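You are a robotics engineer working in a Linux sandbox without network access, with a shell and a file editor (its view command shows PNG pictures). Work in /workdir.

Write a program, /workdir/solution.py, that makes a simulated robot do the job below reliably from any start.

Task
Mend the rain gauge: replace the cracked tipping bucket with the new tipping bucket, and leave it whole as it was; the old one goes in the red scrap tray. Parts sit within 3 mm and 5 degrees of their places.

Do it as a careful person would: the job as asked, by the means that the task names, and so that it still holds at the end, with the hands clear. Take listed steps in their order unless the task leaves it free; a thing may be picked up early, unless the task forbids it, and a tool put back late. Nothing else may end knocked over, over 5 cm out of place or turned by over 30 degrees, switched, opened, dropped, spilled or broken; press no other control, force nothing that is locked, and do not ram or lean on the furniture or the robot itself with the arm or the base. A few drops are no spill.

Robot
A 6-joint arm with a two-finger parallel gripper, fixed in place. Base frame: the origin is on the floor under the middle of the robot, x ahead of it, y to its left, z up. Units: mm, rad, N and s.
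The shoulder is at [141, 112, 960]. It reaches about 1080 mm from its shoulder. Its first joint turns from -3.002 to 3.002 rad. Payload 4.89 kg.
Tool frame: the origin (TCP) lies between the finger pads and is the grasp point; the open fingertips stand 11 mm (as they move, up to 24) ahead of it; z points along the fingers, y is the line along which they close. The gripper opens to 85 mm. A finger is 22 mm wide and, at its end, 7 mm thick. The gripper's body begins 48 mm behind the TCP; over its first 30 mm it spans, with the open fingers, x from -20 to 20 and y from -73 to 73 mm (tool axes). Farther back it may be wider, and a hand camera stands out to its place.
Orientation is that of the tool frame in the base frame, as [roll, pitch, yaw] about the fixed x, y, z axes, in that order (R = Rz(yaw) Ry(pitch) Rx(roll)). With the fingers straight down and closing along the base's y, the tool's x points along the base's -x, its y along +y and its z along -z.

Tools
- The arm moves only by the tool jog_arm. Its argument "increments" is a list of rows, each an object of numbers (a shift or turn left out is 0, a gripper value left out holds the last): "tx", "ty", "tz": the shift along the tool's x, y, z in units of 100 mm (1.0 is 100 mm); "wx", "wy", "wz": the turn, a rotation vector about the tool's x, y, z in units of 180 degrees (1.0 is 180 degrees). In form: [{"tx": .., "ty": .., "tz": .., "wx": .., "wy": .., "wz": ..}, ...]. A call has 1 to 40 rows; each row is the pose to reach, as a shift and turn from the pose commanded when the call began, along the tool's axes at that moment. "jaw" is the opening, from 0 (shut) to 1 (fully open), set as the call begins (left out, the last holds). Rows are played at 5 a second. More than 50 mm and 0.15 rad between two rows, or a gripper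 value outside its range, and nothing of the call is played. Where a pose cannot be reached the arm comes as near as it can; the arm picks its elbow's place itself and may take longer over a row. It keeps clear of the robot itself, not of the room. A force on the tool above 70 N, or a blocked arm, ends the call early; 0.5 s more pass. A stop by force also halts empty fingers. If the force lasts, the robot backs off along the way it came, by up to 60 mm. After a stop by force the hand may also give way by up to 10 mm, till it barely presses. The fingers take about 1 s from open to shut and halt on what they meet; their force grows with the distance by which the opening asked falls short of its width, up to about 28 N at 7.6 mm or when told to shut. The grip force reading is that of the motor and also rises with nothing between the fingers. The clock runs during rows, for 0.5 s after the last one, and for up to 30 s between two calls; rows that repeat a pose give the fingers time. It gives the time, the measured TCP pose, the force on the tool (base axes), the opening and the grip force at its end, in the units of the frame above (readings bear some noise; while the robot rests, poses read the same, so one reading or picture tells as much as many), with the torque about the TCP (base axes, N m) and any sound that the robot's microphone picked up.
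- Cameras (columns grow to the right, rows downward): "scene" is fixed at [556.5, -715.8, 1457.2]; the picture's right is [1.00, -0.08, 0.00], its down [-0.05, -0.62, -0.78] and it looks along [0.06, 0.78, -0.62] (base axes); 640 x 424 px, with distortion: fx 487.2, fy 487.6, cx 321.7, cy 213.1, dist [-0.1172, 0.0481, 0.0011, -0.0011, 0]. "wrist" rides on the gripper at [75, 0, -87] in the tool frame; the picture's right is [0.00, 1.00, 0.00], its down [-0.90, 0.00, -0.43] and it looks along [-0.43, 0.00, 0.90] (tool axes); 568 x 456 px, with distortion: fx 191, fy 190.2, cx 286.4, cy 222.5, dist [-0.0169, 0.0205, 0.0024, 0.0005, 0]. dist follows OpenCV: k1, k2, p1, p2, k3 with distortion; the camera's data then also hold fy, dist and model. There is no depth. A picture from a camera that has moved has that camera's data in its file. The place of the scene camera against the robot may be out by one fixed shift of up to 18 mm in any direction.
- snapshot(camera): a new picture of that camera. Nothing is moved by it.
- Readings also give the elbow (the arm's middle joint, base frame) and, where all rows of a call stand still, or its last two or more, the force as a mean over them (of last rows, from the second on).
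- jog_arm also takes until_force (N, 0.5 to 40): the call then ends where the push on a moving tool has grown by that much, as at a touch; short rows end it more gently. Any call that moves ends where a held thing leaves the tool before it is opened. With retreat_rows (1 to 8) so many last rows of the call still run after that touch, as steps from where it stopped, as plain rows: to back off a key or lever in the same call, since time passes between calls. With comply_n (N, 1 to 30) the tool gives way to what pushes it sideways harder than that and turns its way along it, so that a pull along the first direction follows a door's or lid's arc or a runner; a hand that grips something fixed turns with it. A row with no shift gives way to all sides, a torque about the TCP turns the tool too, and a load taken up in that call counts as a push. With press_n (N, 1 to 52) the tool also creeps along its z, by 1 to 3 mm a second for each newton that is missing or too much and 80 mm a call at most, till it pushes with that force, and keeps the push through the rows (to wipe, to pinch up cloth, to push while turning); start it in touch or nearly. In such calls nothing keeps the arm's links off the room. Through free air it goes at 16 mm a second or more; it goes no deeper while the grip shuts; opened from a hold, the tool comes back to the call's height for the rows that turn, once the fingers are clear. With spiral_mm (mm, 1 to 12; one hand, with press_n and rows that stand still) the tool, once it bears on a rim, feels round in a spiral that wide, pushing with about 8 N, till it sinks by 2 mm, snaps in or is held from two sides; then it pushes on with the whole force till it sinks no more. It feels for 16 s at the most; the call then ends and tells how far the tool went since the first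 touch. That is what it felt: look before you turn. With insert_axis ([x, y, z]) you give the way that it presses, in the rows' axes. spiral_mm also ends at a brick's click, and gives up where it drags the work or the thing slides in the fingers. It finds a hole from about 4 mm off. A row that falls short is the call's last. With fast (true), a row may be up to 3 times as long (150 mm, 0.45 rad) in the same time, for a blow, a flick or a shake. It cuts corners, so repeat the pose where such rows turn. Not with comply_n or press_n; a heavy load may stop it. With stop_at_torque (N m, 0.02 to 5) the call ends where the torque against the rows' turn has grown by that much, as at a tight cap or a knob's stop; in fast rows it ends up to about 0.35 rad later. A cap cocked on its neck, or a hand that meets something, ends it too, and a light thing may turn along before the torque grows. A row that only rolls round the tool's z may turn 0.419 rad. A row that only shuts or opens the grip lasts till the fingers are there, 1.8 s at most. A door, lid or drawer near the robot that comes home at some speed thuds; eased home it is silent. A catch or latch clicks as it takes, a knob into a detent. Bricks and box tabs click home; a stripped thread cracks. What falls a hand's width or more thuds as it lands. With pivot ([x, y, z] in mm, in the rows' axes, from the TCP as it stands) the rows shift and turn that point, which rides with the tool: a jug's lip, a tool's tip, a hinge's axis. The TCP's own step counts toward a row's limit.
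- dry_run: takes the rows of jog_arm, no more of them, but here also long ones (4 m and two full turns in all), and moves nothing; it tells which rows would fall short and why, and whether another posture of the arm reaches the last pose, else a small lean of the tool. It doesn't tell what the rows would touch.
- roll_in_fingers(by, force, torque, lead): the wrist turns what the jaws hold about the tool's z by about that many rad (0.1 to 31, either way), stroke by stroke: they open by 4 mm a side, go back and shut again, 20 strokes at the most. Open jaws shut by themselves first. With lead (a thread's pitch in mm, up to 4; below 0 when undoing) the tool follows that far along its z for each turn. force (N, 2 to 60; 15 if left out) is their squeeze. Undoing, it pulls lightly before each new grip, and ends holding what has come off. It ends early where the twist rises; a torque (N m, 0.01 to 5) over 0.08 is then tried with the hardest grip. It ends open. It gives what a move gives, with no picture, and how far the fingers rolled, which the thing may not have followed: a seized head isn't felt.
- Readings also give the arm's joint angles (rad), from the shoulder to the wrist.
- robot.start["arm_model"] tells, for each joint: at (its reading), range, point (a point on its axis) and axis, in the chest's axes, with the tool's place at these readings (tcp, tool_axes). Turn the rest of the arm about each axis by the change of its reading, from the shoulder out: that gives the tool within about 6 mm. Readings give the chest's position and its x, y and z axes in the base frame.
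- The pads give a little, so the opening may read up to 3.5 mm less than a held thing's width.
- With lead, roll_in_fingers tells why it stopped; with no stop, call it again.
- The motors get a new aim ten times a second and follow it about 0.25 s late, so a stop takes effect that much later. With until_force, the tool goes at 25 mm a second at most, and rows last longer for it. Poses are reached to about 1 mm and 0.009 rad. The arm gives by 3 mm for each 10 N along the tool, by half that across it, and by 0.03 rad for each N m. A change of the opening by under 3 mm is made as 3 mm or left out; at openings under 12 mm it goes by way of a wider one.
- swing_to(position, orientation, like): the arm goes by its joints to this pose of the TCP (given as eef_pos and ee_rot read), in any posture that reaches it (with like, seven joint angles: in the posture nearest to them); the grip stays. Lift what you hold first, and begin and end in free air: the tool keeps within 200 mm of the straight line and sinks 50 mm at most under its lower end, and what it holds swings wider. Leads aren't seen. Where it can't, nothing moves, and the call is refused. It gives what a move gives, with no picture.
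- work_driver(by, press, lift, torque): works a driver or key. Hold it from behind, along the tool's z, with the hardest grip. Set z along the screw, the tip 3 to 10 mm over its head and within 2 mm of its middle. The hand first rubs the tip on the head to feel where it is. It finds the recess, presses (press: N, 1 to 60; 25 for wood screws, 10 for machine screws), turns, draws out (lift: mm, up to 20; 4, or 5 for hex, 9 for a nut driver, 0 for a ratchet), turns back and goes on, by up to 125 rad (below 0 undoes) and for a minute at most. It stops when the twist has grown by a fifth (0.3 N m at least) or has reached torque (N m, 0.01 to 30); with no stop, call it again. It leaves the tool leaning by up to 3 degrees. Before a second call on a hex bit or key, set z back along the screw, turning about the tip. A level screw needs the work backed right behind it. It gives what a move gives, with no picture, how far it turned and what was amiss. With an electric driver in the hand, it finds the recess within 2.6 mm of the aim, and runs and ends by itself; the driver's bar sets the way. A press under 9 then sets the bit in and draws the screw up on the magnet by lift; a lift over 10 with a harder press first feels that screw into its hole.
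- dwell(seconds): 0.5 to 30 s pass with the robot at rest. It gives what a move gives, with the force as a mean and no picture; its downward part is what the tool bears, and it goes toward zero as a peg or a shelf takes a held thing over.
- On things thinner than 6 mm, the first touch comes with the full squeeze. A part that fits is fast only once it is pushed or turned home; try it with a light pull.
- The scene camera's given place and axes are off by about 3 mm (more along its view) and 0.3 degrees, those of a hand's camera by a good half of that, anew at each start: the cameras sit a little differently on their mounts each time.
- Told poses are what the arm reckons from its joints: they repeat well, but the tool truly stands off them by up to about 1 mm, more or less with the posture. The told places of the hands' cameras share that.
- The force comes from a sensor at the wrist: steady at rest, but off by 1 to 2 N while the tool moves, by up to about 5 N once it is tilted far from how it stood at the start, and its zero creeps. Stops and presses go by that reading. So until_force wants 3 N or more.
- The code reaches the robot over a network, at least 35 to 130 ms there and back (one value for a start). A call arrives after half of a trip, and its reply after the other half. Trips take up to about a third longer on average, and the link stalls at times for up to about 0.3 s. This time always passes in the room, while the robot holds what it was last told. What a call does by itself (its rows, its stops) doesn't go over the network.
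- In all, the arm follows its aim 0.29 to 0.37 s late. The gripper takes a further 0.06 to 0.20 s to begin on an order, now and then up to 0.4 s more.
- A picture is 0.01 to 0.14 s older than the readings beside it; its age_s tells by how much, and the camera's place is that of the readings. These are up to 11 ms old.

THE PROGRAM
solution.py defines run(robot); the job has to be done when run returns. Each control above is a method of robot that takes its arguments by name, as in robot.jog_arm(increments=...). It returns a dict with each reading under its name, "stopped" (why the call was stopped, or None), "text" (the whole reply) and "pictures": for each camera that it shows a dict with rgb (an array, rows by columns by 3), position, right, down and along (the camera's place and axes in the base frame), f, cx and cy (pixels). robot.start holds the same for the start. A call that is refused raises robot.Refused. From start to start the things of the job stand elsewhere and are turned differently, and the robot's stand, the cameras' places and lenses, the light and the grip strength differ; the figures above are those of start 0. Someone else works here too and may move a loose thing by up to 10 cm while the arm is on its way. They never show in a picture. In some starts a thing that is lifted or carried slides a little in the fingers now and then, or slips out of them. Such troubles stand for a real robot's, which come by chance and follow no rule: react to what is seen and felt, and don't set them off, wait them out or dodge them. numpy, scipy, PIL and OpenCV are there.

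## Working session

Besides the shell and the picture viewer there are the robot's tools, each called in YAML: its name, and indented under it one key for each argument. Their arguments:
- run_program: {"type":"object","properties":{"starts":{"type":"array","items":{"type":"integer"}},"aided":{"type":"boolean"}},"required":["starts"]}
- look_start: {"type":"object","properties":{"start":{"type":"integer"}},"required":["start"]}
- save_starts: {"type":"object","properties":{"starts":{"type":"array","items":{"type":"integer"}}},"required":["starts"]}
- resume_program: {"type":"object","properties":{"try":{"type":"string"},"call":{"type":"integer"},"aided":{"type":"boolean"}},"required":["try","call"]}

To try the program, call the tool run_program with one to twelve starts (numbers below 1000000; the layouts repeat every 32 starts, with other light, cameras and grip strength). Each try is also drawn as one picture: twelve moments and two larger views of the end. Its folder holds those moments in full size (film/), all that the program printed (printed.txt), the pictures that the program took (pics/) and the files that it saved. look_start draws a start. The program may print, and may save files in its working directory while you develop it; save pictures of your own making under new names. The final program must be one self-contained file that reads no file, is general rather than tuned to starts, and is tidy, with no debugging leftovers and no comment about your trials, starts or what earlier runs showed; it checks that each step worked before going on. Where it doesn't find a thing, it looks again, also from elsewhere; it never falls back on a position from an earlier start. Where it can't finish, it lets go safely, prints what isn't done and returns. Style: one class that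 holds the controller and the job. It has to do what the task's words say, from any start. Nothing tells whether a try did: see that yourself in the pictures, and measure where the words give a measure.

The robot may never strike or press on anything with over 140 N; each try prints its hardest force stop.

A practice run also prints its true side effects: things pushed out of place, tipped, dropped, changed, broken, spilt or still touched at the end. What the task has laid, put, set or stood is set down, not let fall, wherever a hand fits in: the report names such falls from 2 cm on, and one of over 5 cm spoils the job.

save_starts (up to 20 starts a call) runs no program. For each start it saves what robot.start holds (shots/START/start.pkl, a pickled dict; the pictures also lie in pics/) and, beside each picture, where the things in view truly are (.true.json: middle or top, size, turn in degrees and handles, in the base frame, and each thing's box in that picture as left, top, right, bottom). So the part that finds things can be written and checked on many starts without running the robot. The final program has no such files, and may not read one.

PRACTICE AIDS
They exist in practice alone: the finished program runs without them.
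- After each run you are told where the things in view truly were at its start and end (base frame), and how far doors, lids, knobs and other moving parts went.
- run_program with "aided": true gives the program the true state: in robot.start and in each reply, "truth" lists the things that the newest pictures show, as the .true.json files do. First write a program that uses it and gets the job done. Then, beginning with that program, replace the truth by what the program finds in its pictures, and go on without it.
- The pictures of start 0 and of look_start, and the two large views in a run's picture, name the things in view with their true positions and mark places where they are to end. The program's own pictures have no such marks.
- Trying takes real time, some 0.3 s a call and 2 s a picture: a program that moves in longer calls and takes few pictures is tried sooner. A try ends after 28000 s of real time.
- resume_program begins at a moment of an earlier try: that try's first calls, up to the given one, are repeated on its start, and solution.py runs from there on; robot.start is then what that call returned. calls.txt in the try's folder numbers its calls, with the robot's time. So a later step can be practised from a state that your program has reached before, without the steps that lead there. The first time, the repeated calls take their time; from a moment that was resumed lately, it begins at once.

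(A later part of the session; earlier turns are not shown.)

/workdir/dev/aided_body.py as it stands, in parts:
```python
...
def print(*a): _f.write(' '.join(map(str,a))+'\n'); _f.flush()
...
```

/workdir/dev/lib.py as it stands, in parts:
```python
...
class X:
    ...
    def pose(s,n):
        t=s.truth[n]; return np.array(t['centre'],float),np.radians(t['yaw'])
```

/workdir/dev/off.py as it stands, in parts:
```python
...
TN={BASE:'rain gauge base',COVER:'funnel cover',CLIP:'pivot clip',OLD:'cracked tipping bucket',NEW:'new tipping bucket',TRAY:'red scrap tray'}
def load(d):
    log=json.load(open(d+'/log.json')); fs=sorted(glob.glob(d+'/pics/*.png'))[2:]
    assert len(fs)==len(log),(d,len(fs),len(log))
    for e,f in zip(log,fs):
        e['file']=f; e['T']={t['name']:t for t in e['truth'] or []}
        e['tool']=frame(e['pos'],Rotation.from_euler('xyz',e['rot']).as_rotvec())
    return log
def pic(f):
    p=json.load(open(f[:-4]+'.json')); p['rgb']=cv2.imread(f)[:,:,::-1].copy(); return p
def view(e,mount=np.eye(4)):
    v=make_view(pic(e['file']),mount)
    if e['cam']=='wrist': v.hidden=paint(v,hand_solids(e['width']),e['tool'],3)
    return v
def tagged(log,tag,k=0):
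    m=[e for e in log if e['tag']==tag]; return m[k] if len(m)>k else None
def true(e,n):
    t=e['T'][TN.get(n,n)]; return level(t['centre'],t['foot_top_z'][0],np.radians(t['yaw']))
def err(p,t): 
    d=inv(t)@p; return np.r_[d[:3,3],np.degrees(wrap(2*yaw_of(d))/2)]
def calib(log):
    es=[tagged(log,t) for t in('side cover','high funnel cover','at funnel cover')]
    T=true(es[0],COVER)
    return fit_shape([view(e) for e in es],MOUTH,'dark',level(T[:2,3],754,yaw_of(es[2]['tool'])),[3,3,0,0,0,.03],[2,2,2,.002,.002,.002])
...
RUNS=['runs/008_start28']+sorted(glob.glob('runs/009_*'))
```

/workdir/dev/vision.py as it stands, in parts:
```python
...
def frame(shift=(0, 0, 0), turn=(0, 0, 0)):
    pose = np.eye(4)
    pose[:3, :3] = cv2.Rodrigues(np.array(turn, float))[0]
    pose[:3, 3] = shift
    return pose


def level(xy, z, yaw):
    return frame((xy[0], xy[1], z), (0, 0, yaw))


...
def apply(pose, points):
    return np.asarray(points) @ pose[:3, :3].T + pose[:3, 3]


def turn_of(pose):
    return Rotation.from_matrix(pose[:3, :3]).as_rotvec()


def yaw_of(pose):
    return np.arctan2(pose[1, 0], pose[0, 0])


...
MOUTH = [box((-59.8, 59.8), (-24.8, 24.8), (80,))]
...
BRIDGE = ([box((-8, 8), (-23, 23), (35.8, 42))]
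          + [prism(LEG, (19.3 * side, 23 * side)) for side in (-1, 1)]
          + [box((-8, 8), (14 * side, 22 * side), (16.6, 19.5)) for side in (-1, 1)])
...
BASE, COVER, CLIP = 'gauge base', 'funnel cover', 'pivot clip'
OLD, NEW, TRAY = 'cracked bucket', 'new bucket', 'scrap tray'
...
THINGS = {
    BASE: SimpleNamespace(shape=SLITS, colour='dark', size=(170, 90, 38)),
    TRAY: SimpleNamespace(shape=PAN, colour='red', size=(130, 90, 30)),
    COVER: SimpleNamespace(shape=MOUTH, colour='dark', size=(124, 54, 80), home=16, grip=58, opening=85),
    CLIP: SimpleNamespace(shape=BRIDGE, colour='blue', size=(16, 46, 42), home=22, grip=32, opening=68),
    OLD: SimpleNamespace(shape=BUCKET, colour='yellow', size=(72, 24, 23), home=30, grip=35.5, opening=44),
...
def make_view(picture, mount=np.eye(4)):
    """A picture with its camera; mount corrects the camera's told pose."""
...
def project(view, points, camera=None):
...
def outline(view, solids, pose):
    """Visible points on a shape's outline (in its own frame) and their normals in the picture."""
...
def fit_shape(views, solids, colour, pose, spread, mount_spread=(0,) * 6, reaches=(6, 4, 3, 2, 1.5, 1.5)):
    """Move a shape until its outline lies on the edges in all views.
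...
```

View /tmp/m.png

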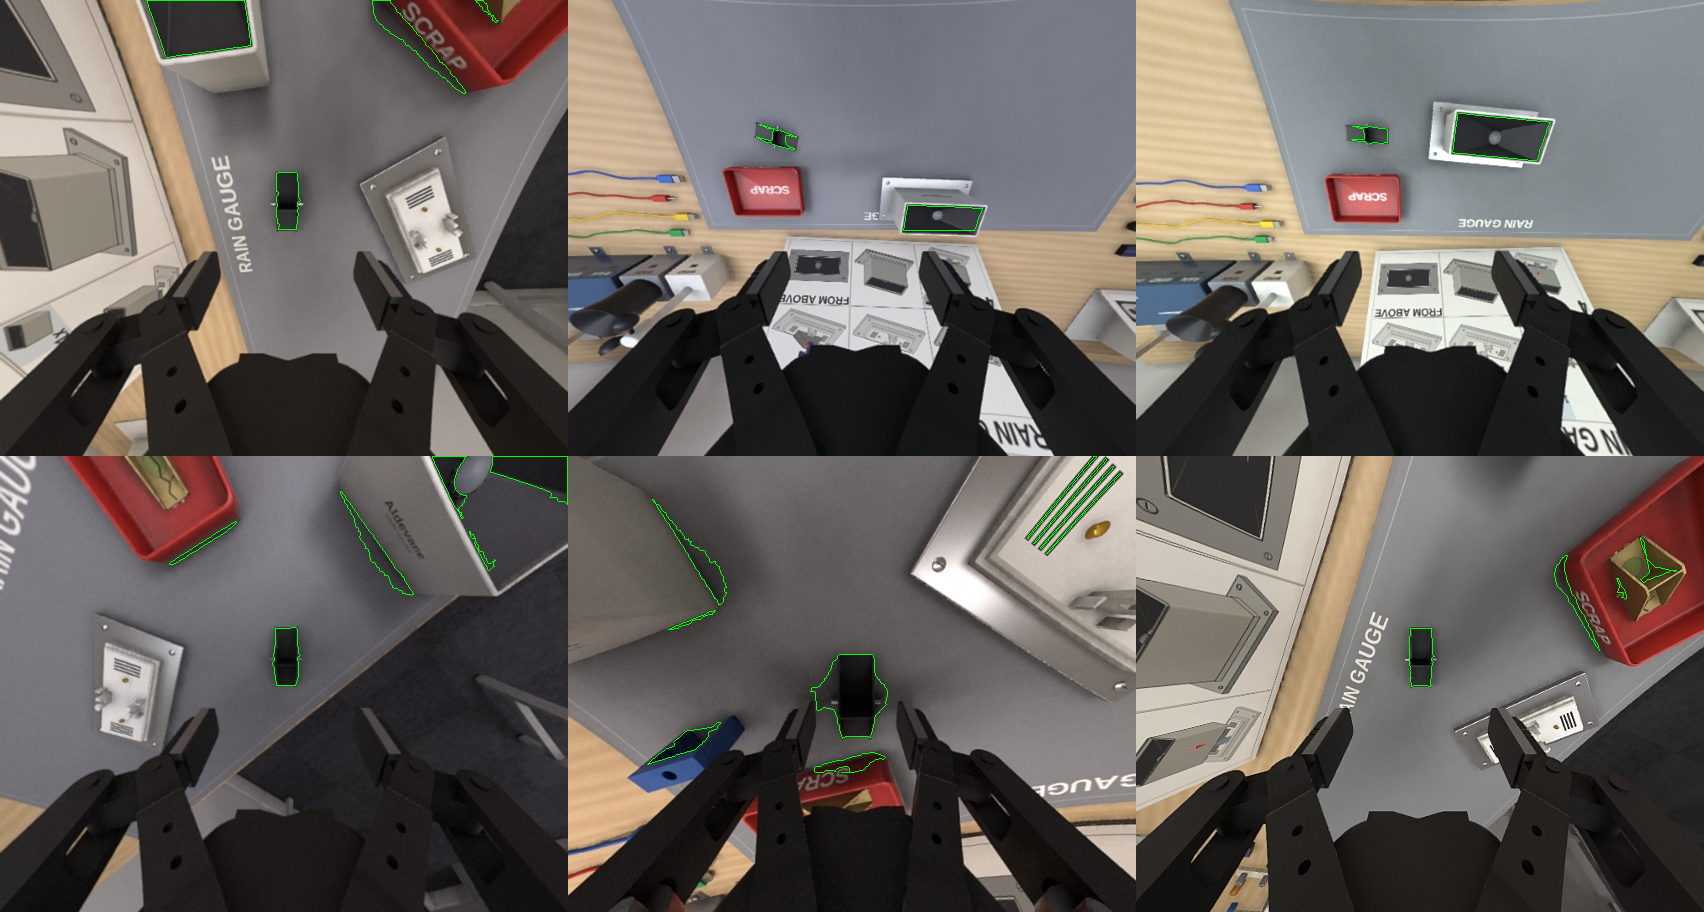

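```bash
cd /workdir; cat > /tmp/t4.py <<'E'
from off import *
DOWN=frame(turn=(np.pi,0,0))
import collections
stats=collections.defaultdict(list)
for r in RUNS:
    log=load(r)
    if len(log)<20: continue
    m=calib(log).mount
    for name,k in ((COVER,0),(COVER,1),(CLIP,0),(CLIP,1),(OLD,0),(NEW,0)):
        th=THINGS[name]; e=tagged(log,'gripped '+TN[name],k)
        if e is None: continue
        T=true(e,name); held=inv(e['tool'])@level(e['tool'][:2,3],T[2,3],yaw_of(e['tool']))
        held=frame((0,0,held[2,3]))@DOWN
        def refit(e,held,spread,reaches=(6,4,3,2,1.5,1.5)):
            f=fit_shape([view(e,m)],[apply(held,s) for s in th.shape],th.colour,e['tool'],spread,reaches=reaches)
            return inv(e['tool'])@f.pose@held,f.support
        ref,s0=refit(e,held,[2,.5,.3,.001,.002,.003])
        out=f'{r[-7:]} {name:15s} ref {ref[:3,3]-held[:3,3]} {s0:.2f} |'
        for tag in('gripped ','lifted ','carried ','hover ','down '):
            e=tagged(log,tag+TN[name],k)
            if e is None: continue
            h,s=refit(e,ref,[2,.3,3,.001,.05,.003]); d=np.r_[h[:3,3]-ref[:3,3],np.degrees(turn_of(h@inv(ref))[1])]
            out+=f' {np.round(d,1)} {s:.2f}'; stats[name,tag].append(d)
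        print(out)
for k,v in stats.items(): print(k,np.median(v,0),np.std(v,0))
E
PYTHONPATH=$PYTHONPATH:dev python3 /tmp/t4.py
```

```text
start28 funnel cover    ref [-0.08 -0.31  0.2 ] 1.00 | [-0.3  0.   0.2 -0.1] 1.00 [-0.5 -0.1  0.4 -0.2] 1.00 [-0.8 -0.3  0.5  0. ] 1.00 [-0.7 -0.1  0.4 -0. ] 1.00 [-0.8 -0.2  0.4  0. ] 1.00
start28 funnel cover    ref [-0.07 -0.19  0.22] 1.00 | [-0.2 -0.   0.3 -0. ] 1.00 [-0.5  0.   0.3  0. ] 1.00 [ 0.3  0.2  0.2 -0.1] 1.00 [-1.1  0.1  4.3 -1.2] 1.00 [-1.1  0.1  4.3 -1.1] 1.00
start28 pivot clip      ref [ 1.14 -0.04  0.01] 0.77 | [ 0.2 -0.  -0.2  0. ] 0.77 [-0.  -0.   0.6  1.2] 0.86 [-0.8 -0.   0.9  0.4] 0.93 [-1.  -0.   0.5  0.2] 0.94 [-0.9 -0.2  0.2  0. ] 0.95
start28 pivot clip      ref [ 1.31 -0.05  0.1 ] 0.92 | [-0.6 -0.   0.7  0.1] 0.93 [-0.4  0.   0.6  0.2] 0.94 [0.2 0.1 0.4 0.5] 0.91 [-0.1 -0.  -0.6 -2. ] 0.87 [ 0.2  0.  -0.3 -1.5] 0.81
start28 cracked bucket  ref [ 0.17 -0.16  0.01] 0.56 | [-0.2 -0.1  1.1  0.7] 0.74 [-0.6  0.   1.3  0.1] 0.83 [ 0.   0.  -0.4  0.4] 0.32 [ 0.4  0.  -1.3 -1.1] 0.40 [-0.   0.1 -1.1 -0.4] 0.56
start28 new bucket      ref [ 0.9  -0.16  0.04] 0.94 | [-0.1 -0.   0.2  0.2] 0.94 [-0.4 -0.   0.5  0.2] 0.91 [-0.4  0.1  0.5  0. ] 1.00 [-0.6  0.   0.6  0.1] 0.91 [-0.3 -0.1  0.7  0.6] 0.90
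start12 funnel cover    ref [0.45 0.01 0.18] 0.92 | [-0.5 -0.   0.1 -0.3] 0.98 [-0.5 -0.2  0.1 -0.3] 0.98 [-0.6 -0.2  0.1 -0.1] 0.99 [-0.8 -0.2  0.2 -0.2] 1.00 [-0.6 -0.   0.2 -0. ] 1.00
start12 funnel cover    ref [-0.34 -0.22  0.03] 1.00 | [ 0.1 -0.   0.1  0.1] 1.00 [-0.1 -0.1  0.2 -0. ] 1.00 [ 0.2 -0.3  0.1 -0.3] 1.00 [ 0.  -0.6 -0.1 -0.4] 1.00 [ 0.5 -0.3 -0.1 -0.2] 1.00
start12 pivot clip      ref [ 1.96 -0.05  0.06] 0.70 | [0.  0.  0.2 0.3] 0.70 [0.  0.  0.7 2.4] 0.71 [-1.3 -0.1 -0.4  0.2] 0.89 [-1.3 -0.1  0.4  0.1] 0.97 [-1.1 -0.1  0.5 -0.2] 0.96
start12 pivot clip      ref [ 0.7  -0.25  0.06] 0.97 | [-0.8 -0.   0.5 -0.4] 0.96 [-0.5 -0.1  0.1 -0.1] 0.91 [-1.   0.   0.4 -0.1] 0.86 [-0.3  0.  -0.5 -1.8] 0.79 [-0.8  0.1 -0.  -1.8] 0.77
start12 cracked bucket  ref [ 0.55 -0.17  0.01] 0.59 | [ 0.4 -0.1 -0.2  1.3] 0.78 [-0.6 -0.1  0.3  0.5] 0.83 [ 1.1  0.1 -1.3  1. ] 0.63 [ 0.1  0.  -0.7 -0.6] 0.32 [ 1.  -0.  -1.  -0.4] 0.44
start12 new bucket      ref [-0.11 -0.09  0.01] 0.64 | [-0.2 -0.   0.4 -0.2] 0.64 [-0.7  0.2  0.9 -0.2] 1.00 [ 0.3 -0.2  0.6  0.3] 1.00 [ 0.6 -0.3  0.5  0.8] 0.93 [ 0.3 -0.2  0.5  0.8] 0.93
start17 funnel cover    ref [-0.39 -0.1   0.07] 1.00 | [0.1 0.  0.2 0.1] 1.00 [ 0.1 -0.1  0.3  0.1] 1.00 [ 0.1 -0.3  0.2  0.1] 1.00 [ 0.1 -0.1  0.2  0.1] 1.00 [-0.2 -0.3 -0.  -0.1] 1.00
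start17 funnel cover    ref [-0.2   0.06  0.08] 1.00 | [ 0.1 -0.1  0.2  0.1] 1.00 [ 0.1 -0.2 -0.1  0.2] 1.00 [ 0.2 -0.2 -0.1  0.3] 1.00 [ 0.2 -0.2 -0.1  0.2] 1.00 [ 0.1 -0.4  0.3  0.1] 1.00
start17 pivot clip      ref [ 0.75 -0.03  0.  ] 0.71 | [-0.1 -0.  -0.1 -0.4] 0.72 [-0.2  0.   0.7  1.4] 0.81 [-1.  -0.   1.2  0.7] 0.81 [-0.6  0.   0.5  0.8] 0.88 [-0.9  0.   0.7  0.7] 0.90
start17 pivot clip      ref [-0.91  0.11  0.03] 0.97 | [-0.3 -0.   0.8  0.9] 0.91 [-0.6 -0.   0.9  0.6] 0.87 [-0.4 -0.1  1.1  0.1] 0.84 [-0.1 -0.1 -0.3 -1.7] 0.79 [ 0.4 -0.  -0.8 -2.1] 0.76
start17 cracked bucket  ref [ 0.05 -0.13  0.04] 0.84 | [ 0.1 -0.1 -0.1  0.9] 0.87 [-0.5  0.   0.7  0.3] 0.88 [ 1.   0.  -0.2  0.3] 0.41 [ 0.7  0.  -1.2 -1. ] 0.34 [ 0.4  0.  -0.7 -0.6] 0.43
start17 new bucket      ref [-0.48 -0.41  0.01] 0.73 | [ 0.3 -0.1 -0.6  0.8] 0.74 [-0.3  0.1  0.2  0.4] 1.00 [-0.3 -0.1  0.4  0.4] 1.00 [0.1 0.1 0.1 0.5] 0.93 [0.1 0.  0.4 1. ] 0.94
start18 funnel cover    ref [ 0.93  0.11 -0.25] 1.00 | [ 0.5  0.  -0.4  0.2] 1.00 [ 0.4 -0.2 -0.4  0. ] 1.00 [ 0.6 -0.  -0.3  0.1] 1.00 [ 0.4 -0.2 -0.4  0.1] 1.00 [ 0.4  0.  -0.4  0. ] 1.00
start18 funnel cover    ref [ 1.65  0.4  -0.18] 1.00 | [-0.1  0.  -0.4 -0.1] 1.00 [-0.  -0.  -0.4 -0.2] 1.00 [-0.   0.1 -0.5  0. ] 1.00 [-0.1 -0.2 -0.3 -0.1] 1.00 [-0.2 -0.1 -0.3  0.1] 1.00
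start18 pivot clip      ref [-0.73 -0.19 -0.03] 0.52 | [ 0.2 -0.1 -1.  -1.6] 0.76 [ 0.1 -0.1 -0.7 -1.3] 0.78 [ 0.7 -0.  -0.6 -0.8] 0.81 [ 1.3 -0.  -1.8 -1. ] 0.92 [ 0.2 -0.1 -0.7 -1.6] 0.78
start18 pivot clip      ref [-1.45  0.04 -0.11] 0.81 | [ 0.5 -0.1 -1.1 -0.9] 0.80 [ 0.3 -0.1 -0.9 -0.8] 0.79 [ 0.5 -0.1 -0.8 -0.6] 0.79 [ 1.1 -0.1 -1.   1. ] 0.57 [-0.5  0.  -0.2 -0.2] 0.68
start18 cracked bucket  ref [ 0.05  0.46 -0.03] 0.81 | [ 0.3  0.1 -1.5 -0.8] 0.98 [-0.2 -0.1 -1.5 -1.4] 0.79 [-0.2 -0.2 -0.9 -1.9] 0.87 [-1.4 -0.1 -2.2 -0.9] 0.75 [ 0.2 -0.2 -2.3 -2.5] 0.90
start18 new bucket      ref [ 0.95 -0.03  0.  ] 0.54 | [ 0.1 -0.1 -1.4 -1.4] 0.70 [ 0.  -0.1 -1.2 -1.3] 0.72 [-0.2  0.  -0.6 -1.7] 0.52 [-0.6 -0.   0.3 -2.2] 0.88 [-0.3 -0.   0.4 -2.4] 0.87
_start2 funnel cover    ref [-0.23  0.08  0.17] 1.00 | [-0.4  0.   0.1 -0.2] 1.00 [-0.4  0.2  0.2 -0.1] 1.00 [-0.3 -0.3 -0.1 -0.2] 1.00 [-0.3 -0.  -0.  -0.2] 1.00 [-0.6 -0.3 -0.1 -0.2] 1.00
_start2 funnel cover    ref [-0.95 -0.16  0.07] 1.00 | [-0.2 -0.   0.1 -0.1] 1.00 [-0.   0.   0.3 -0.1] 1.00 [-0.2  0.1 -0.  -0.1] 1.00 [-0.2  0.4  0.3 -0.2] 1.00 [-0.4  0.1  0.4 -0.1] 1.00
_start2 pivot clip      ref [ 0.64 -0.05  0.03] 0.77 | [ 0.1 -0.   0.1  0.4] 0.76 [-0.7 -0.   0.5  1.4] 0.75 [-0.8  0.   0.1  0.3] 0.89 [-0.4  0.   0.1  0.2] 0.98 [-0.9 -0.   0.4  0.1] 0.97
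_start2 pivot clip      ref [ 0.05 -0.08  0.04] 1.00 | [-0.4 -0.   0.3 -0.1] 1.00 [-0.2 -0.   0.3  0.1] 0.99 [-1.3  0.   1.2  0.1] 0.82 [-0.1  0.  -0.4 -1.4] 0.78 [ 0.4  0.1 -0.6 -2. ] 0.78
_start2 cracked bucket  ref [-0.46  0.45  0.  ] 0.61 | [0.  0.1 0.5 0.8] 0.82 [-0.5 -0.1  0.8  0.8] 0.78 [-0.1 -0.   0.4 -0.6] 0.73 [ 0.1  0.1 -0.8 -0.9] 0.69 [ 0.6  0.  -0.5 -0.6] 0.42
_start2 new bucket      ref [-0.38 -0.09 -0.01] 0.85 | [ 0.  -0.  -0.1  0. ] 0.85 [-0.8 -0.   0.6 -0.3] 1.00 [-0.9  0.1  0.8 -0.5] 1.00 [-0.8  0.1  0.4 -0.4] 0.84 [-0.6  0.2 -0.8 -1.7] 0.90
start29 funnel cover    ref [0.64 0.02 0.1 ] 1.00 | [ 0.  -0.   0.2  0.1] 1.00 [-0.3  0.2  0.5  0. ] 1.00 [-0.2  0.2  0.2  0.2] 1.00 [-0.1  0.   0.3  0.2] 1.00 [ 0.1 -0.1  0.2  0.2] 1.00
start29 funnel cover    ref [1.   0.   0.07] 1.00 | [-0.  -0.   0.1  0. ] 1.00 [-0.4  0.   0.5  0. ] 1.00 [-0.3  0.1  0.1  0.1] 1.00 [-0.4 -0.   0.3  0.1] 1.00 [-0.2 -0.1  0.3  0. ] 1.00
start29 pivot clip      ref [ 0.86 -0.01 -0.01] 0.73 | [ 0.1  0.1 -0.6 -0.7] 0.77 [-0.6  0.   0.9  0.4] 0.89 [-1.1 -0.1  1.1  0.5] 0.82 [-0.9 -0.1  0.5  0.6] 0.83 [-0.5 -0.1  0.1  0.5] 0.87
start29 pivot clip      ref [ 0.58 -0.16  0.  ] 0.89 | [ 0.7 -0.1 -0.3  0.6] 0.94 [-0.4 -0.   1.4  0.7] 0.72 [0.3 0.  0.8 0.4] 0.90 [-0.3  0.1  0.6 -1.1] 0.73 [ 0.3  0.   0.1 -2.2] 0.84
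start29 cracked bucket  ref [-0.04  0.04  0.  ] 0.73 | [ 0.4  0.  -0.3  1.3] 0.88 [-0.3 -0.   0.5  0.2] 0.94 [ 2.  -0.1 -2.2  1.5] 0.94 [ 1.3  0.  -1.8 -0.8] 0.27 [ 0.7  0.  -0.8 -0.5] 0.42
start29 new bucket      ref [ 0.48 -0.37  0.01] 0.81 | [ 0.  -0.1 -0.   0.1] 0.81 [0.  0.2 0.4 0. ] 1.00 [0.1 0.3 0.3 0. ] 1.00 [ 0.2  0.3 -0.3  0.6] 0.93 [ 0.2  0.2 -0.8  1.2] 0.75
_start4 funnel cover    ref [0.04 0.31 0.13] 1.00 | [-0.2  0.   0.2 -0. ] 1.00 [-0.3  0.2  0.   0. ] 1.00 [-0.2  0.1  0.4 -0.1] 1.00 [-0.1  0.4  0.1 -0. ] 1.00 [-0.2  0.1  0.2  0. ] 1.00
_start4 pivot clip      ref [1.9  0.13 0.02] 0.80 | [ 0.3  0.  -0.4 -0.1] 0.80 [-1.4  0.1  0.7  0.5] 0.83 [-0.6  0.2  0.5  0.3] 0.90
_start5 funnel cover    ref [ 0.38 -0.39  0.05] 1.00 | [ 0.1 -0.   0.1  0.1] 1.00 [-0.   0.1 -0.   0.1] 1.00 [ 0.2 -0.2 -0.4  0.2] 1.00 [-0.   0.2  0.1 -0.1] 1.00 [ 0.1  0.1  0.1 -0.1] 1.00
_start5 funnel cover    ref [ 0.66 -0.45  0.15] 1.00 | [-0.4 -0.   0.1 -0.2] 1.00 [-0.2 -0.1  0.2 -0.2] 1.00 [-0.2  0.1  0.1 -0.3] 1.00 [-0.2  0.   0.1 -0.2] 1.00 [-0.1  0.1  0.2 -0.3] 1.00
_start5 pivot clip      ref [ 1.52 -0.02  0.03] 0.79 | [ 0.2 -0.  -0.1  0.1] 0.79 [-1.5 -0.1  1.2  0.9] 0.79 [-1.7 -0.1  0.6  0.4] 0.92 [-1.6 -0.1  0.5  0.6] 0.89 [-1.3 -0.1  0.4  0.4] 0.93
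_start5 pivot clip      ref [-0.93 -0.37  0.04] 0.92 | [-0.6 -0.1  0.8  0.2] 0.93 [-0.4  0.   0.9 -0. ] 0.95 [-0.2  0.1  0.8 -0.3] 0.96 [ 0.   0.  -0.1 -1.5] 0.82 [-0.2  0.   0.2 -1.8] 0.87
_start5 cracked bucket  ref [ 0.82 -0.28  0.  ] 0.70 | [ 0.5 -0.1 -0.5  1.4] 0.90 [-0.3  0.   0.1  0.5] 1.00 [ 1.1  0.1 -1.1  1.2] 0.68 [ 0.6 -0.  -1.2 -0.7] 0.43 [ 0.7  0.  -0.2  0. ] 0.43
_start5 new bucket      ref [-0.31 -0.51  0.04] 0.93 | [-0.1 -0.   0.4  0.4] 0.91 [-0.1  0.   0.6  0.6] 1.00 [-0.1 -0.   0.3  0.7] 1.00 [-0.4  0.1  0.   0.5] 0.99 [-0.3 -0.1  0.4  1. ] 0.91
_start6 funnel cover    ref [-0.3  -0.28  0.17] 1.00 | [-0.4  0.   0.2 -0.2] 1.00 [-0.   0.   0.1 -0.1] 1.00 [ 0.1 -0.1  0.1  0. ] 1.00 [ 0.2 -0.1  0.3 -0.1] 1.00 [ 0.3 -0.2  0.   0. ] 1.00
_start6 funnel cover    ref [ 0.01 -0.53  0.15] 1.00 | [0.  0.  0.4 0.1] 1.00 [-0.1 -0.1  0.3  0. ] 1.00 [-0.4  0.2 -0.   0.1] 1.00 [-0.4 -0.1  0.2  0.1] 1.00 [-0.1  0.1 -0.   0.1] 1.00
_start6 pivot clip      ref [ 0.21 -0.18  0.04] 0.70 | [-0.2 -0.   0.5  0.3] 0.70 [-1.3 -0.   1.   0.6] 0.82 [-1.2 -0.1  0.6  0.4] 0.88 [-0.1  0.1 -1.4 -0.4] 0.73 [-0.5  0.   0.2  0.5] 0.95
_start6 pivot clip      ref [ 0.45 -0.2   0.04] 0.92 | [-0.2 -0.   0.6  0.6] 0.90 [-0.2 -0.   0.7  0.5] 0.84 [-1.1 -0.1  2.   0.3] 0.81 [-0.4 -0.1  0.5 -1.2] 0.78 [ 0.  -0.1  0.3 -1.4] 0.74
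_start6 cracked bucket  ref [-0.55  0.07  0.02] 0.86 | [-0.6  0.1  1.2 -0.7] 0.87 [-0.6 -0.1  0.6 -0.3] 0.81 [ 0.2 -0.   0.6 -0.8] 0.66 [-0.1  0.1 -1.2 -0.6] 0.52 [ 1.2  0.1 -1.5 -0.3] 0.66
_start6 new bucket      ref [-0.29  0.07  0.02] 0.85 | [-0.1  0.   0.1  0.2] 0.85 [-0.1  0.   0.3  0.1] 0.97 [-0.3 -0.2  0.2  0. ] 1.00 [ 0.2 -0.2  0.2  0.3] 0.94 [-0.3 -0.2  1.  -1.3] 0.78
('funnel cover', 'gripped ') [-0.08 -0.    0.12 -0.01] [0.25 0.03 0.21 0.13]
('funnel cover', 'lifted ') [-0.06 -0.01  0.2   0.03] [0.26 0.13 0.26 0.14]
('funnel cover', 'carried ') [-0.15 -0.05  0.07  0.02] [0.34 0.19 0.26 0.15]
('funnel cover', 'hover ') [-0.13 -0.06  0.19 -0.06] [0.37 0.22 1.01 0.31]
('funnel cover', 'down ') [-0.16 -0.06  0.16  0.  ] [0.4  0.17 1.   0.29]
('pivot clip', 'gripped ') [ 0.04 -0.03  0.13  0.05] [0.39 0.04 0.56 0.59]
('pivot clip', 'lifted ') [-0.41 -0.01  0.69  0.54] [0.5  0.05 0.57 0.83]
('pivot clip', 'carried ') [-0.82 -0.04  0.62  0.26] [0.68 0.07 0.69 0.39]
('pivot clip', 'hover ') [-0.27 -0.04  0.04 -0.7 ] [0.72 0.05 0.73 0.99]
('pivot clip', 'down ') [-0.49 -0.01  0.15 -0.82] [0.56 0.07 0.43 1.06]
('cracked bucket', 'gripped ') [ 0.18 -0.02 -0.16  0.83] [0.35 0.08 0.83 0.83]
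('cracked bucket', 'lifted ') [-0.52 -0.07  0.52  0.24] [0.16 0.06 0.77 0.63]
('cracked bucket', 'carried ') [ 0.6   0.01 -0.64  0.36] [0.7  0.09 0.88 1.08]
('cracked bucket', 'hover ') [ 0.24  0.02 -1.2  -0.83] [0.73 0.07 0.46 0.17]
('cracked bucket', 'down ') [ 0.65  0.01 -0.89 -0.45] [0.4  0.1  0.63 0.73]
('new bucket', 'gripped ') [-0.01 -0.04  0.02  0.17] [0.14 0.03 0.56 0.58]
('new bucket', 'lifted ') [-0.19  0.01  0.45  0.07] [0.3  0.09 0.58 0.53]
('new bucket', 'carried ') [-0.23 -0.    0.35  0.04] [0.33 0.15 0.4  0.69]
('new bucket', 'hover ') [-0.16  0.06  0.25  0.37] [0.47 0.19 0.27 0.91]
('new bucket', 'down ') [-0.28 -0.03  0.39  0.71] [0.3  0.16 0.63 1.34]
```

```bash
cd /workdir; cat > /tmp/t5.py <<'E'
from off import *
ims=[]
for r in ['runs/008_start28','runs/009_start18','runs/009_start5','runs/009_start2']:
    log=load(r); m=calib(log).mount; row=[]
    for tag,k in (('gripped',0),('at',1),('gripped',1),('hover',1)):
        e=tagged(log,tag+' pivot clip',k); v=view(e,m); T=true(e,CLIP); T=level(T[:2,3],T[2,3],yaw_of(e['tool']))
        f=fit_shape([v],BRIDGE,'blue',T,[2,1,.3,0,0,.01])
        pts,n=outline(v,BRIDGE,f.pose); uv=project(v,apply(f.pose,pts)); lo=np.array([232,222]); S=4
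        im=cv2.resize(np.uint8(255*(v.rgb[lo[1]:lo[1]+90,lo[0]:lo[0]+110,::-1]/255)**.7),None,fx=S,fy=S,interpolation=cv2.INTER_CUBIC)
        for q in (uv-lo+.5)*S-.5: cv2.circle(im,tuple(np.int32(q*16)),12,(0,0,255),-1,cv2.LINE_AA,4)
        row.append(im)
    ims.append(np.hstack(row))
cv2.imwrite('/tmp/m.png',np.vstack(ims))
E
PYTHONPATH=$PYTHONPATH:dev python3 /tmp/t5.py
```

```text
(no output)
```

View /tmp/m.png

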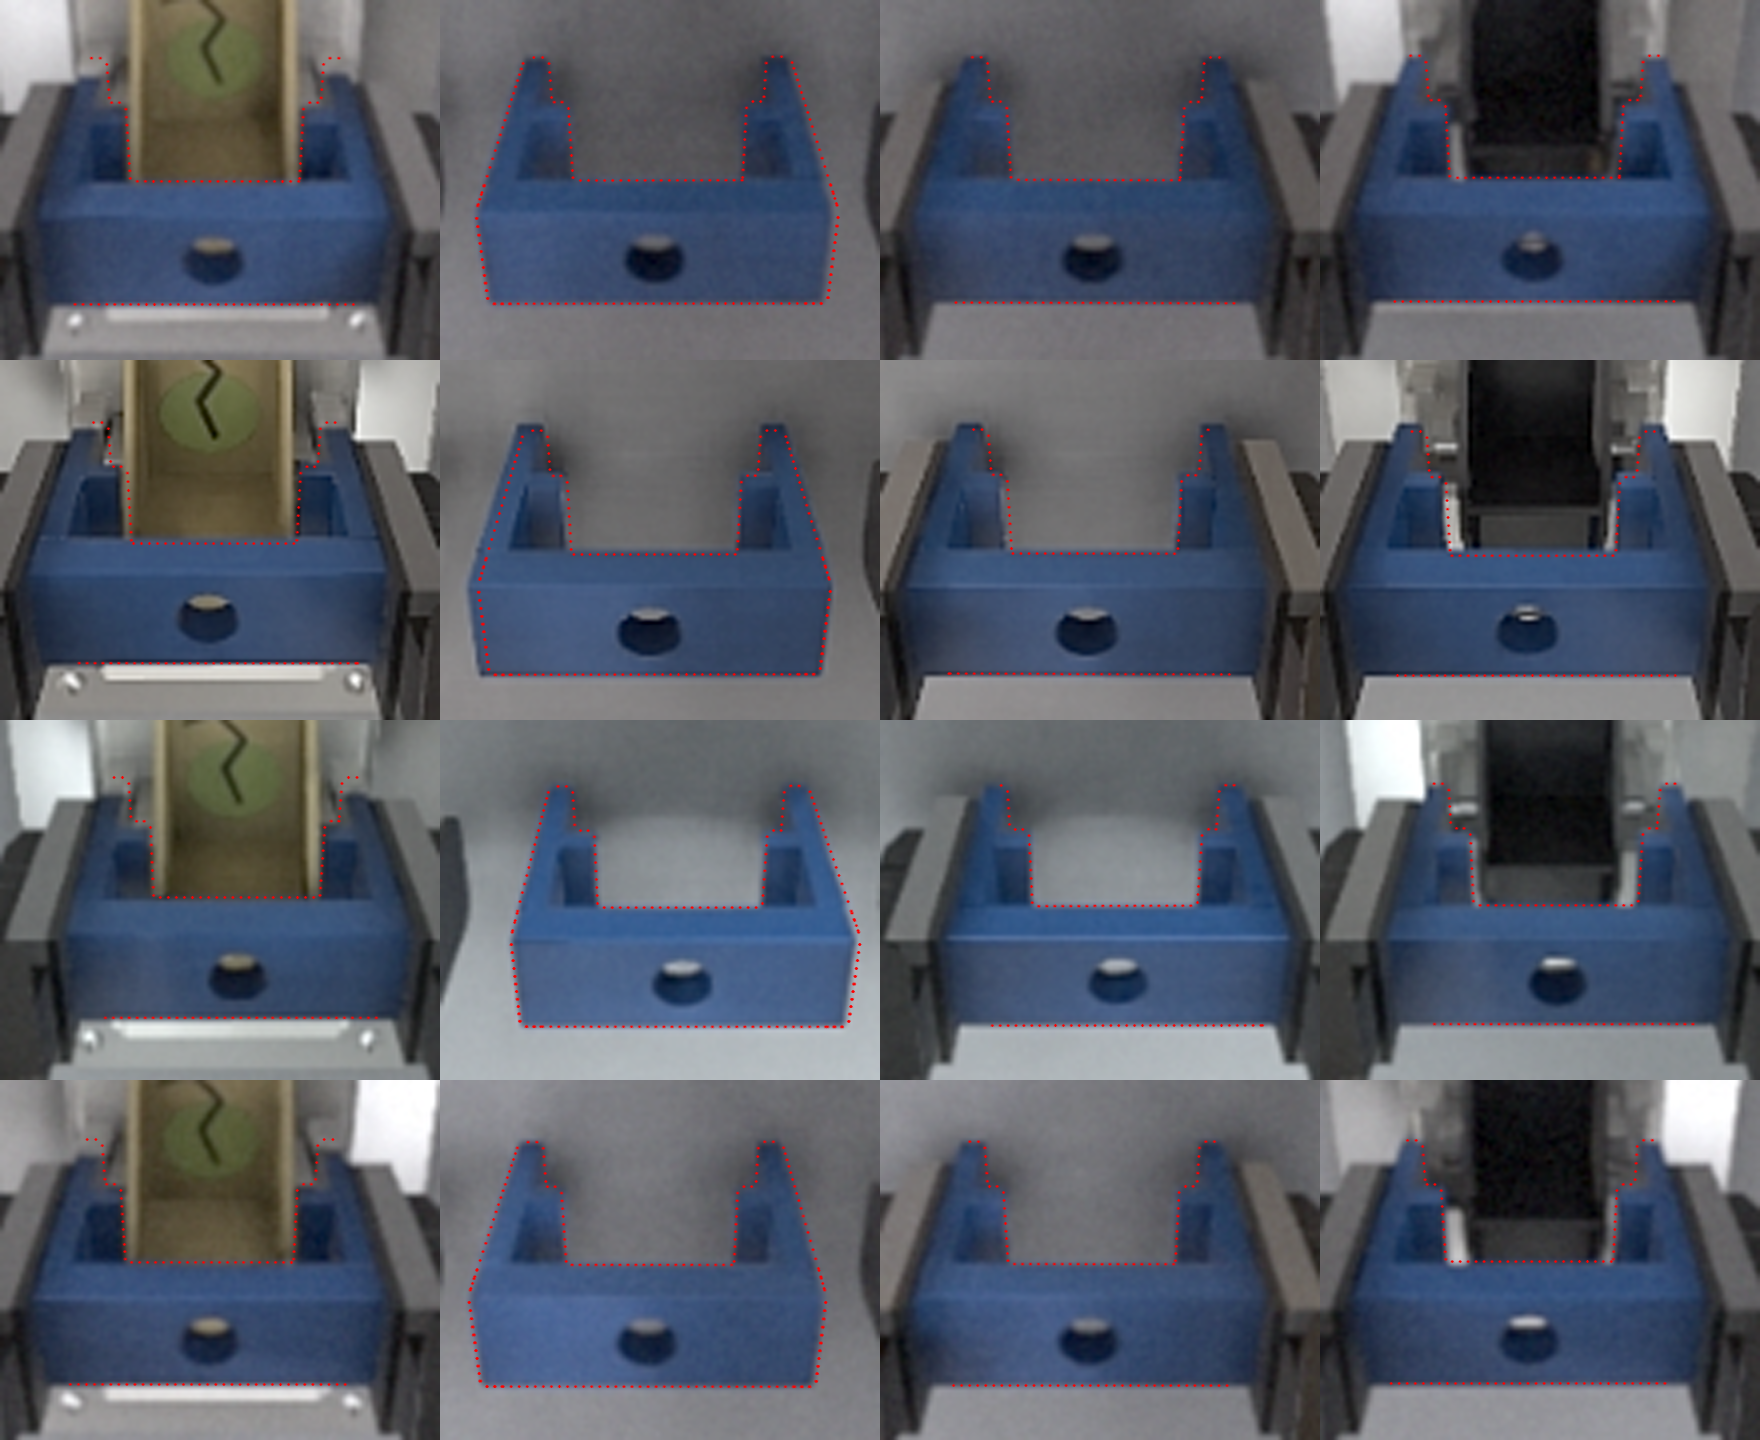

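```bash
cd /workdir; cat > /tmp/t6.py <<'E'
from off import *
for r in RUNS:
    log=load(r); e=tagged(log,'at funnel cover'); v=view(e); p=pic(e['file']); M=inv(e['tool'])@v.told
    c=calib(log)
    print(r,v.focus,v.centre,v.dist,M[:3,3],np.round(turn_of(M),3),c.mount[:3,3],round(c.support,2))
print({k:v for k,v in p.items() if k!='rgb'})
for s in range(32):
    st=pickle.load(open(f'shots/{s}/start.pkl','rb')); p=st['pictures']['wrist']; v=make_view(p); M=inv(frame(st['eef_pos'],Rotation.from_euler('xyz',st['ee_rot']).as_rotvec()))@v.told
    print(s,v.focus,v.centre,v.dist,M[:3,3])
E
PYTHONPATH=$PYTHONPATH:dev python3 /tmp/t6.py
```

```text
runs/008_start28 [191.  190.2] [285.9 222. ] [-0.0169, 0.0205, 0.0024, 0.0005, 0] [ 75.46   0.17 -86.05] [-0.35 -0.35  1.54] [0.47 0.07 0.66] 1.0
runs/009_start1 [191.  190.2] [285.9 222. ] [-0.0169, 0.0205, 0.0024, 0.0005, 0] [ 75.31  -0.02 -86.25] [-0.35 -0.35  1.54] [ 0.7   1.35 -2.21] 0.97
runs/009_start12 [191.  190.2] [285.9 222. ] [-0.0169, 0.0205, 0.0024, 0.0005, 0] [ 75.27  -0.28 -85.93] [-0.35 -0.35  1.54] [ 1.24 -0.08 -0.94] 0.96
runs/009_start17 [191.  190.2] [285.9 222. ] [-0.0169, 0.0205, 0.0024, 0.0005, 0] [ 75.1    0.04 -86.25] [-0.35 -0.35  1.54] [-0.42  0.41  0.92] 0.95
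runs/009_start18 [191.  190.2] [285.9 222. ] [-0.0169, 0.0205, 0.0024, 0.0005, 0] [ 75.43  -0.29 -86.07] [-0.35 -0.35  1.54] [ 0.41  0.48 -1.67] 0.42
runs/009_start2 [191.  190.2] [285.9 222. ] [-0.0169, 0.0205, 0.0024, 0.0005, 0] [ 74.92  -0.23 -86.22] [-0.35 -0.35  1.54] [ 1.15 -0.16 -0.5 ] 0.91
runs/009_start29 [191.  190.2] [285.9 222. ] [-0.0169, 0.0205, 0.0024, 0.0005, 0] [ 75.36   0.05 -86.48] [-0.35 -0.35  1.54] [-0.97  1.98 -1.44] 1.0
runs/009_start3 [191.  190.2] [285.9 222. ] [-0.0169, 0.0205, 0.0024, 0.0005, 0] [ 75.26   0.23 -86.15] [-0.35 -0.35  1.54] [0.98 0.66 1.99] 0.98
runs/009_start4 [191.  190.2] [285.9 222. ] [-0.0169, 0.0205, 0.0024, 0.0005, 0] [ 75.04   0.07 -86.3 ] [-0.35 -0.35  1.54] [-0.06 -0.37 -3.88] 1.0
runs/009_start5 [191.  190.2] [285.9 222. ] [-0.0169, 0.0205, 0.0024, 0.0005, 0] [ 75.19  -0.05 -85.8 ] [-0.35 -0.35  1.54] [-2.92 -0.15 -2.16] 0.99
runs/009_start6 [191.  190.2] [285.9 222. ] [-0.0169, 0.0205, 0.0024, 0.0005, 0] [ 74.7   -0.48 -86.35] [-0.35 -0.35  1.54] [-1.24 -0.77 -1.87] 0.96
{'position': [766.9, -345.2, 898.2], 'right': [0.7414, 0.671, -0.0034], 'down': [0.6074, -0.6688, 0.4286], 'along': [0.2853, -0.3198, -0.9035], 'f': 191.0, 'cx': 286.4, 'cy': 222.5, 'fy': 190.2, 'dist': [-0.0169, 0.0205, 0.0024, 0.0005, 0], 'model': 'radial', 'age_s': 0.032}
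0 [191.  190.2] [285.9 222. ] [-0.02  0.02  0.    0.    0.  ] [ 74.83  -0.01 -86.45]
1 [191.  190.2] [285.9 222. ] [-0.02  0.02  0.    0.    0.  ] [ 75.2    0.11 -86.3 ]
2 [191.  190.2] [285.9 222. ] [-0.02  0.02  0.    0.    0.  ] [ 74.9    0.07 -86.4 ]
3 [191.  190.2] [285.9 222. ] [-0.02  0.02  0.    0.    0.  ] [ 75.4   -0.02 -86.1 ]
4 [191.  190.2] [285.9 222. ] [-0.02  0.02  0.    0.    0.  ] [ 74.83   0.33 -86.25]
5 [191.  190.2] [285.9 222. ] [-0.02  0.02  0.    0.    0.  ] [ 74.43   0.01 -85.75]
6 [191.  190.2] [285.9 222. ] [-0.02  0.02  0.    0.    0.  ] [ 75.1   -0.18 -86.2 ]
7 [191.  190.2] [285.9 222. ] [-0.02  0.02  0.    0.    0.  ] [ 74.8   -0.35 -85.7 ]
8 [191.  190.2] [285.9 222. ] [-0.02  0.02  0.    0.    0.  ] [ 75.4   -0.18 -86.  ]
9 [191.  190.2] [285.9 222. ] [-0.02  0.02  0.    0.    0.  ] [ 74.77  -0.26 -86.08]
10 [191.  190.2] [285.9 222. ] [-0.02  0.02  0.    0.    0.  ] [ 74.9    0.14 -85.9 ]
11 [191.  190.2] [285.9 222. ] [-0.02  0.02  0.    0.    0.  ] [ 75.    0.  -86.2]
12 [191.  190.2] [285.9 222. ] [-0.02  0.02  0.    0.    0.  ] [ 75.2   -0.12 -86.1 ]
13 [191.  190.2] [285.9 222. ] [-0.02  0.02  0.    0.    0.  ] [ 74.7    0.42 -86.  ]
14 [191.  190.2] [285.9 222. ] [-0.02  0.02  0.    0.    0.  ] [ 75.47   0.08 -86.05]
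15 [191.  190.2] [285.9 222. ] [-0.02  0.02  0.    0.    0.  ] [ 75.    -0.24 -86.3 ]
16 [191.  190.2] [285.9 222. ] [-0.02  0.02  0.    0.    0.  ] [ 75.03  -0.19 -86.65]
17 [191.  190.2] [285.9 222. ] [-0.02  0.02  0.    0.    0.  ] [ 75.1    0.38 -86.  ]
18 [191.  190.2] [285.9 222. ] [-0.02  0.02  0.    0.    0.  ] [ 75.27  -0.39 -86.15]
19 [191.  190.2] [285.9 222. ] [-0.02  0.02  0.    0.    0.  ] [ 75.    -0.28 -86.2 ]
20 [191.  190.2] [285.9 222. ] [-0.02  0.02  0.    0.    0.  ] [ 75.3   -0.22 -86.  ]
21 [191.  190.2] [285.9 222. ] [-0.02  0.02  0.    0.    0.  ] [ 75.9  -0.2 -85.7]
22 [191.  190.2] [285.9 222. ] [-0.02  0.02  0.    0.    0.  ] [ 75.2    0.18 -86.3 ]
23 [191.  190.2] [285.9 222. ] [-0.02  0.02  0.    0.    0.  ] [ 75.1    0.49 -85.8 ]
24 [191.  190.2] [285.9 222. ] [-0.02  0.02  0.    0.    0.  ] [ 74.9    0.39 -86.  ]
25 [191.  190.2] [285.9 222. ] [-0.02  0.02  0.    0.    0.  ] [ 74.53  -0.49 -86.05]
26 [191.  190.2] [285.9 222. ] [-0.02  0.02  0.    0.    0.  ] [ 74.9   -0.02 -85.8 ]
27 [191.  190.2] [285.9 222. ] [-0.02  0.02  0.    0.    0.  ] [ 74.9    0.21 -86.1 ]
28 [191.  190.2] [285.9 222. ] [-0.02  0.02  0.    0.    0.  ] [ 74.9   -0.01 -86.  ]
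29 [191.  190.2] [285.9 222. ] [-0.02  0.02  0.    0.    0.  ] [ 75.4    0.09 -86.  ]
30 [191.  190.2] [285.9 222. ] [-0.02  0.02  0.    0.    0.  ] [ 74.9    0.18 -86.2 ]
31 [191.  190.2] [285.9 222. ] [-0.02  0.02  0.    0.    0.  ] [ 74.8  -0.  -86.6]
```

```bash
cd /workdir; cat > /tmp/t7.py <<'E'
from off import *
for r in RUNS:
    log=load(r)
    Ms=[inv(e['tool'])@view(e).told for e in log if e['cam']=='wrist']
    P=np.array([M[:3,3] for M in Ms]); W=np.array([turn_of(inv(Ms[0])@M) for M in Ms])*1000
    es=[tagged(log,t) for t in('survey','side cover','high funnel cover','at funnel cover')]
    T=true(es[1],COVER); P0=level(T[:2,3]+[2,-2],754,yaw_of(es[3]['tool'])+.02)
    out=''
    a=fit_shape([view(e) for e in es[:3]],MOUTH,'dark',P0,[5,5,0,0,0,.05],[2.5,2.5,2.5,.003,.003,.003],reaches=(8,6,4,3,2,1.5,1.5))
    b=fit_shape([view(e,a.mount) for e in es],MOUTH,'dark',a.pose,[2,2,0,0,0,.01],[2,2,2,.002,.002,.002])
    print(r,P.mean(0),P.std(0),W.std(0),'|',a.mount[:3,3],turn_of(a.mount)*1e3,round(a.support,2),'|',(a.mount@b.mount)[:3,3],turn_of(a.mount@b.mount)*1e3,round(b.support,2),err(b.pose,a.pose))
E
PYTHONPATH=$PYTHONPATH:dev python3 /tmp/t7.py
```

```text
runs/008_start28 [ 75.25  -0.11 -86.05] [0.32 0.2  0.17] [0.63 0.63 0.59] | [0.32 0.18 0.45] [0.2  1.11 1.54] 1.0 | [0.4  0.16 0.79] [0.16 1.11 1.54] 0.99 [-0.07 -0.    0.   -0.01]
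runs/009_start1 [ 75.16  -0.14 -86.26] [0.22 0.16 0.19] [0.9  0.66 0.78] | [ 0.76  1.46 -2.38] [-0.69  0.82  0.71] 0.96 | [ 0.58  1.37 -2.21] [-0.84  1.68  1.02] 0.97 [-0.   -0.05  0.    0.  ]
runs/009_start12 [ 75.16  -0.18 -86.16] [0.29 0.19 0.15] [0.6  0.63 0.59] | [ 1.07  0.23 -1.31] [ 0.89  0.23 -1.25] 0.99 | [ 1.13  0.12 -0.95] [ 1.41  0.91 -2.07] 0.97 [-0.02 -0.16  0.    0.05]
runs/009_start17 [ 75.04  -0.2  -86.21] [0.22 0.23 0.17] [0.77 0.7  0.67] | [-0.34  0.79  0.72] [ 0.58 -0.24 -0.51] 0.99 | [-0.44  0.58  0.9 ] [ 0.57  0.34 -1.07] 0.95 [ 0.01 -0.17  0.    0.06]
runs/009_start18 [ 75.27  -0.21 -85.98] [0.25 0.22 0.14] [0.84 0.67 0.56] | [0.98 0.43 2.69] [-0.29  0.21  0.66] 0.86 | [1.39 0.49 2.5 ] [-0.09 -1.36  0.15] 0.88 [ 0.09 -0.03  0.    0.02]
runs/009_start2 [ 74.94  -0.19 -86.4 ] [0.21 0.19 0.17] [0.64 0.88 0.7 ] | [ 1.29 -0.36 -0.51] [-0.41  0.13 -0.47] 0.96 | [ 1.16 -0.17 -0.41] [ 0.35  0.83 -0.27] 0.92 [-0.01 -0.08 -0.   -0.03]
runs/009_start29 [ 75.34  -0.08 -85.98] [0.21 0.23 0.19] [0.8  0.79 0.77] | [-1.21  2.24 -1.41] [-1.06  0.46  0.61] 1.0 | [-1.06  1.97 -1.42] [-2.37  0.3   0.35] 1.0 [-0.12 -0.04  0.    0.03]
runs/009_start3 [ 75.22   0.24 -86.04] [0.21 0.27 0.17] [1.   0.71 0.75] | [1.25 0.16 1.94] [-1.18 -1.25 -1.18] 1.0 | [1.21 0.46 2.18] [ 0.02 -1.98 -1.17] 0.98 [ 0.2   0.11  0.   -0.05]
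runs/009_start4 [ 75.1    0.18 -86.35] [0.2  0.18 0.19] [0.61 1.12 0.7 ] | [-0.59 -0.41 -3.85] [-1.53  1.76  1.78] 1.0 | [-0.31 -0.44 -3.92] [-2.25  0.81  1.44] 1.0 [-0.12  0.13 -0.    0.06]
runs/009_start5 [ 75.3   -0.22 -85.84] [0.3  0.19 0.18] [0.55 0.76 0.57] | [-3.07  0.32 -2.12] [ 0.31 -0.29  0.7 ] 1.0 | [-2.93 -0.02 -2.17] [-0.4   0.18  0.68] 0.95 [-0.23 -0.22  0.    0.03]
runs/009_start6 [ 74.89  -0.22 -86.19] [0.22 0.24 0.15] [0.83 0.73 0.58] | [-1.33 -0.65 -2.36] [2.61 1.23 0.92] 1.0 | [-1.57 -0.66 -1.96] [2.9  2.29 1.41] 1.0 [-0.06  0.07  0.   -0.01]
```

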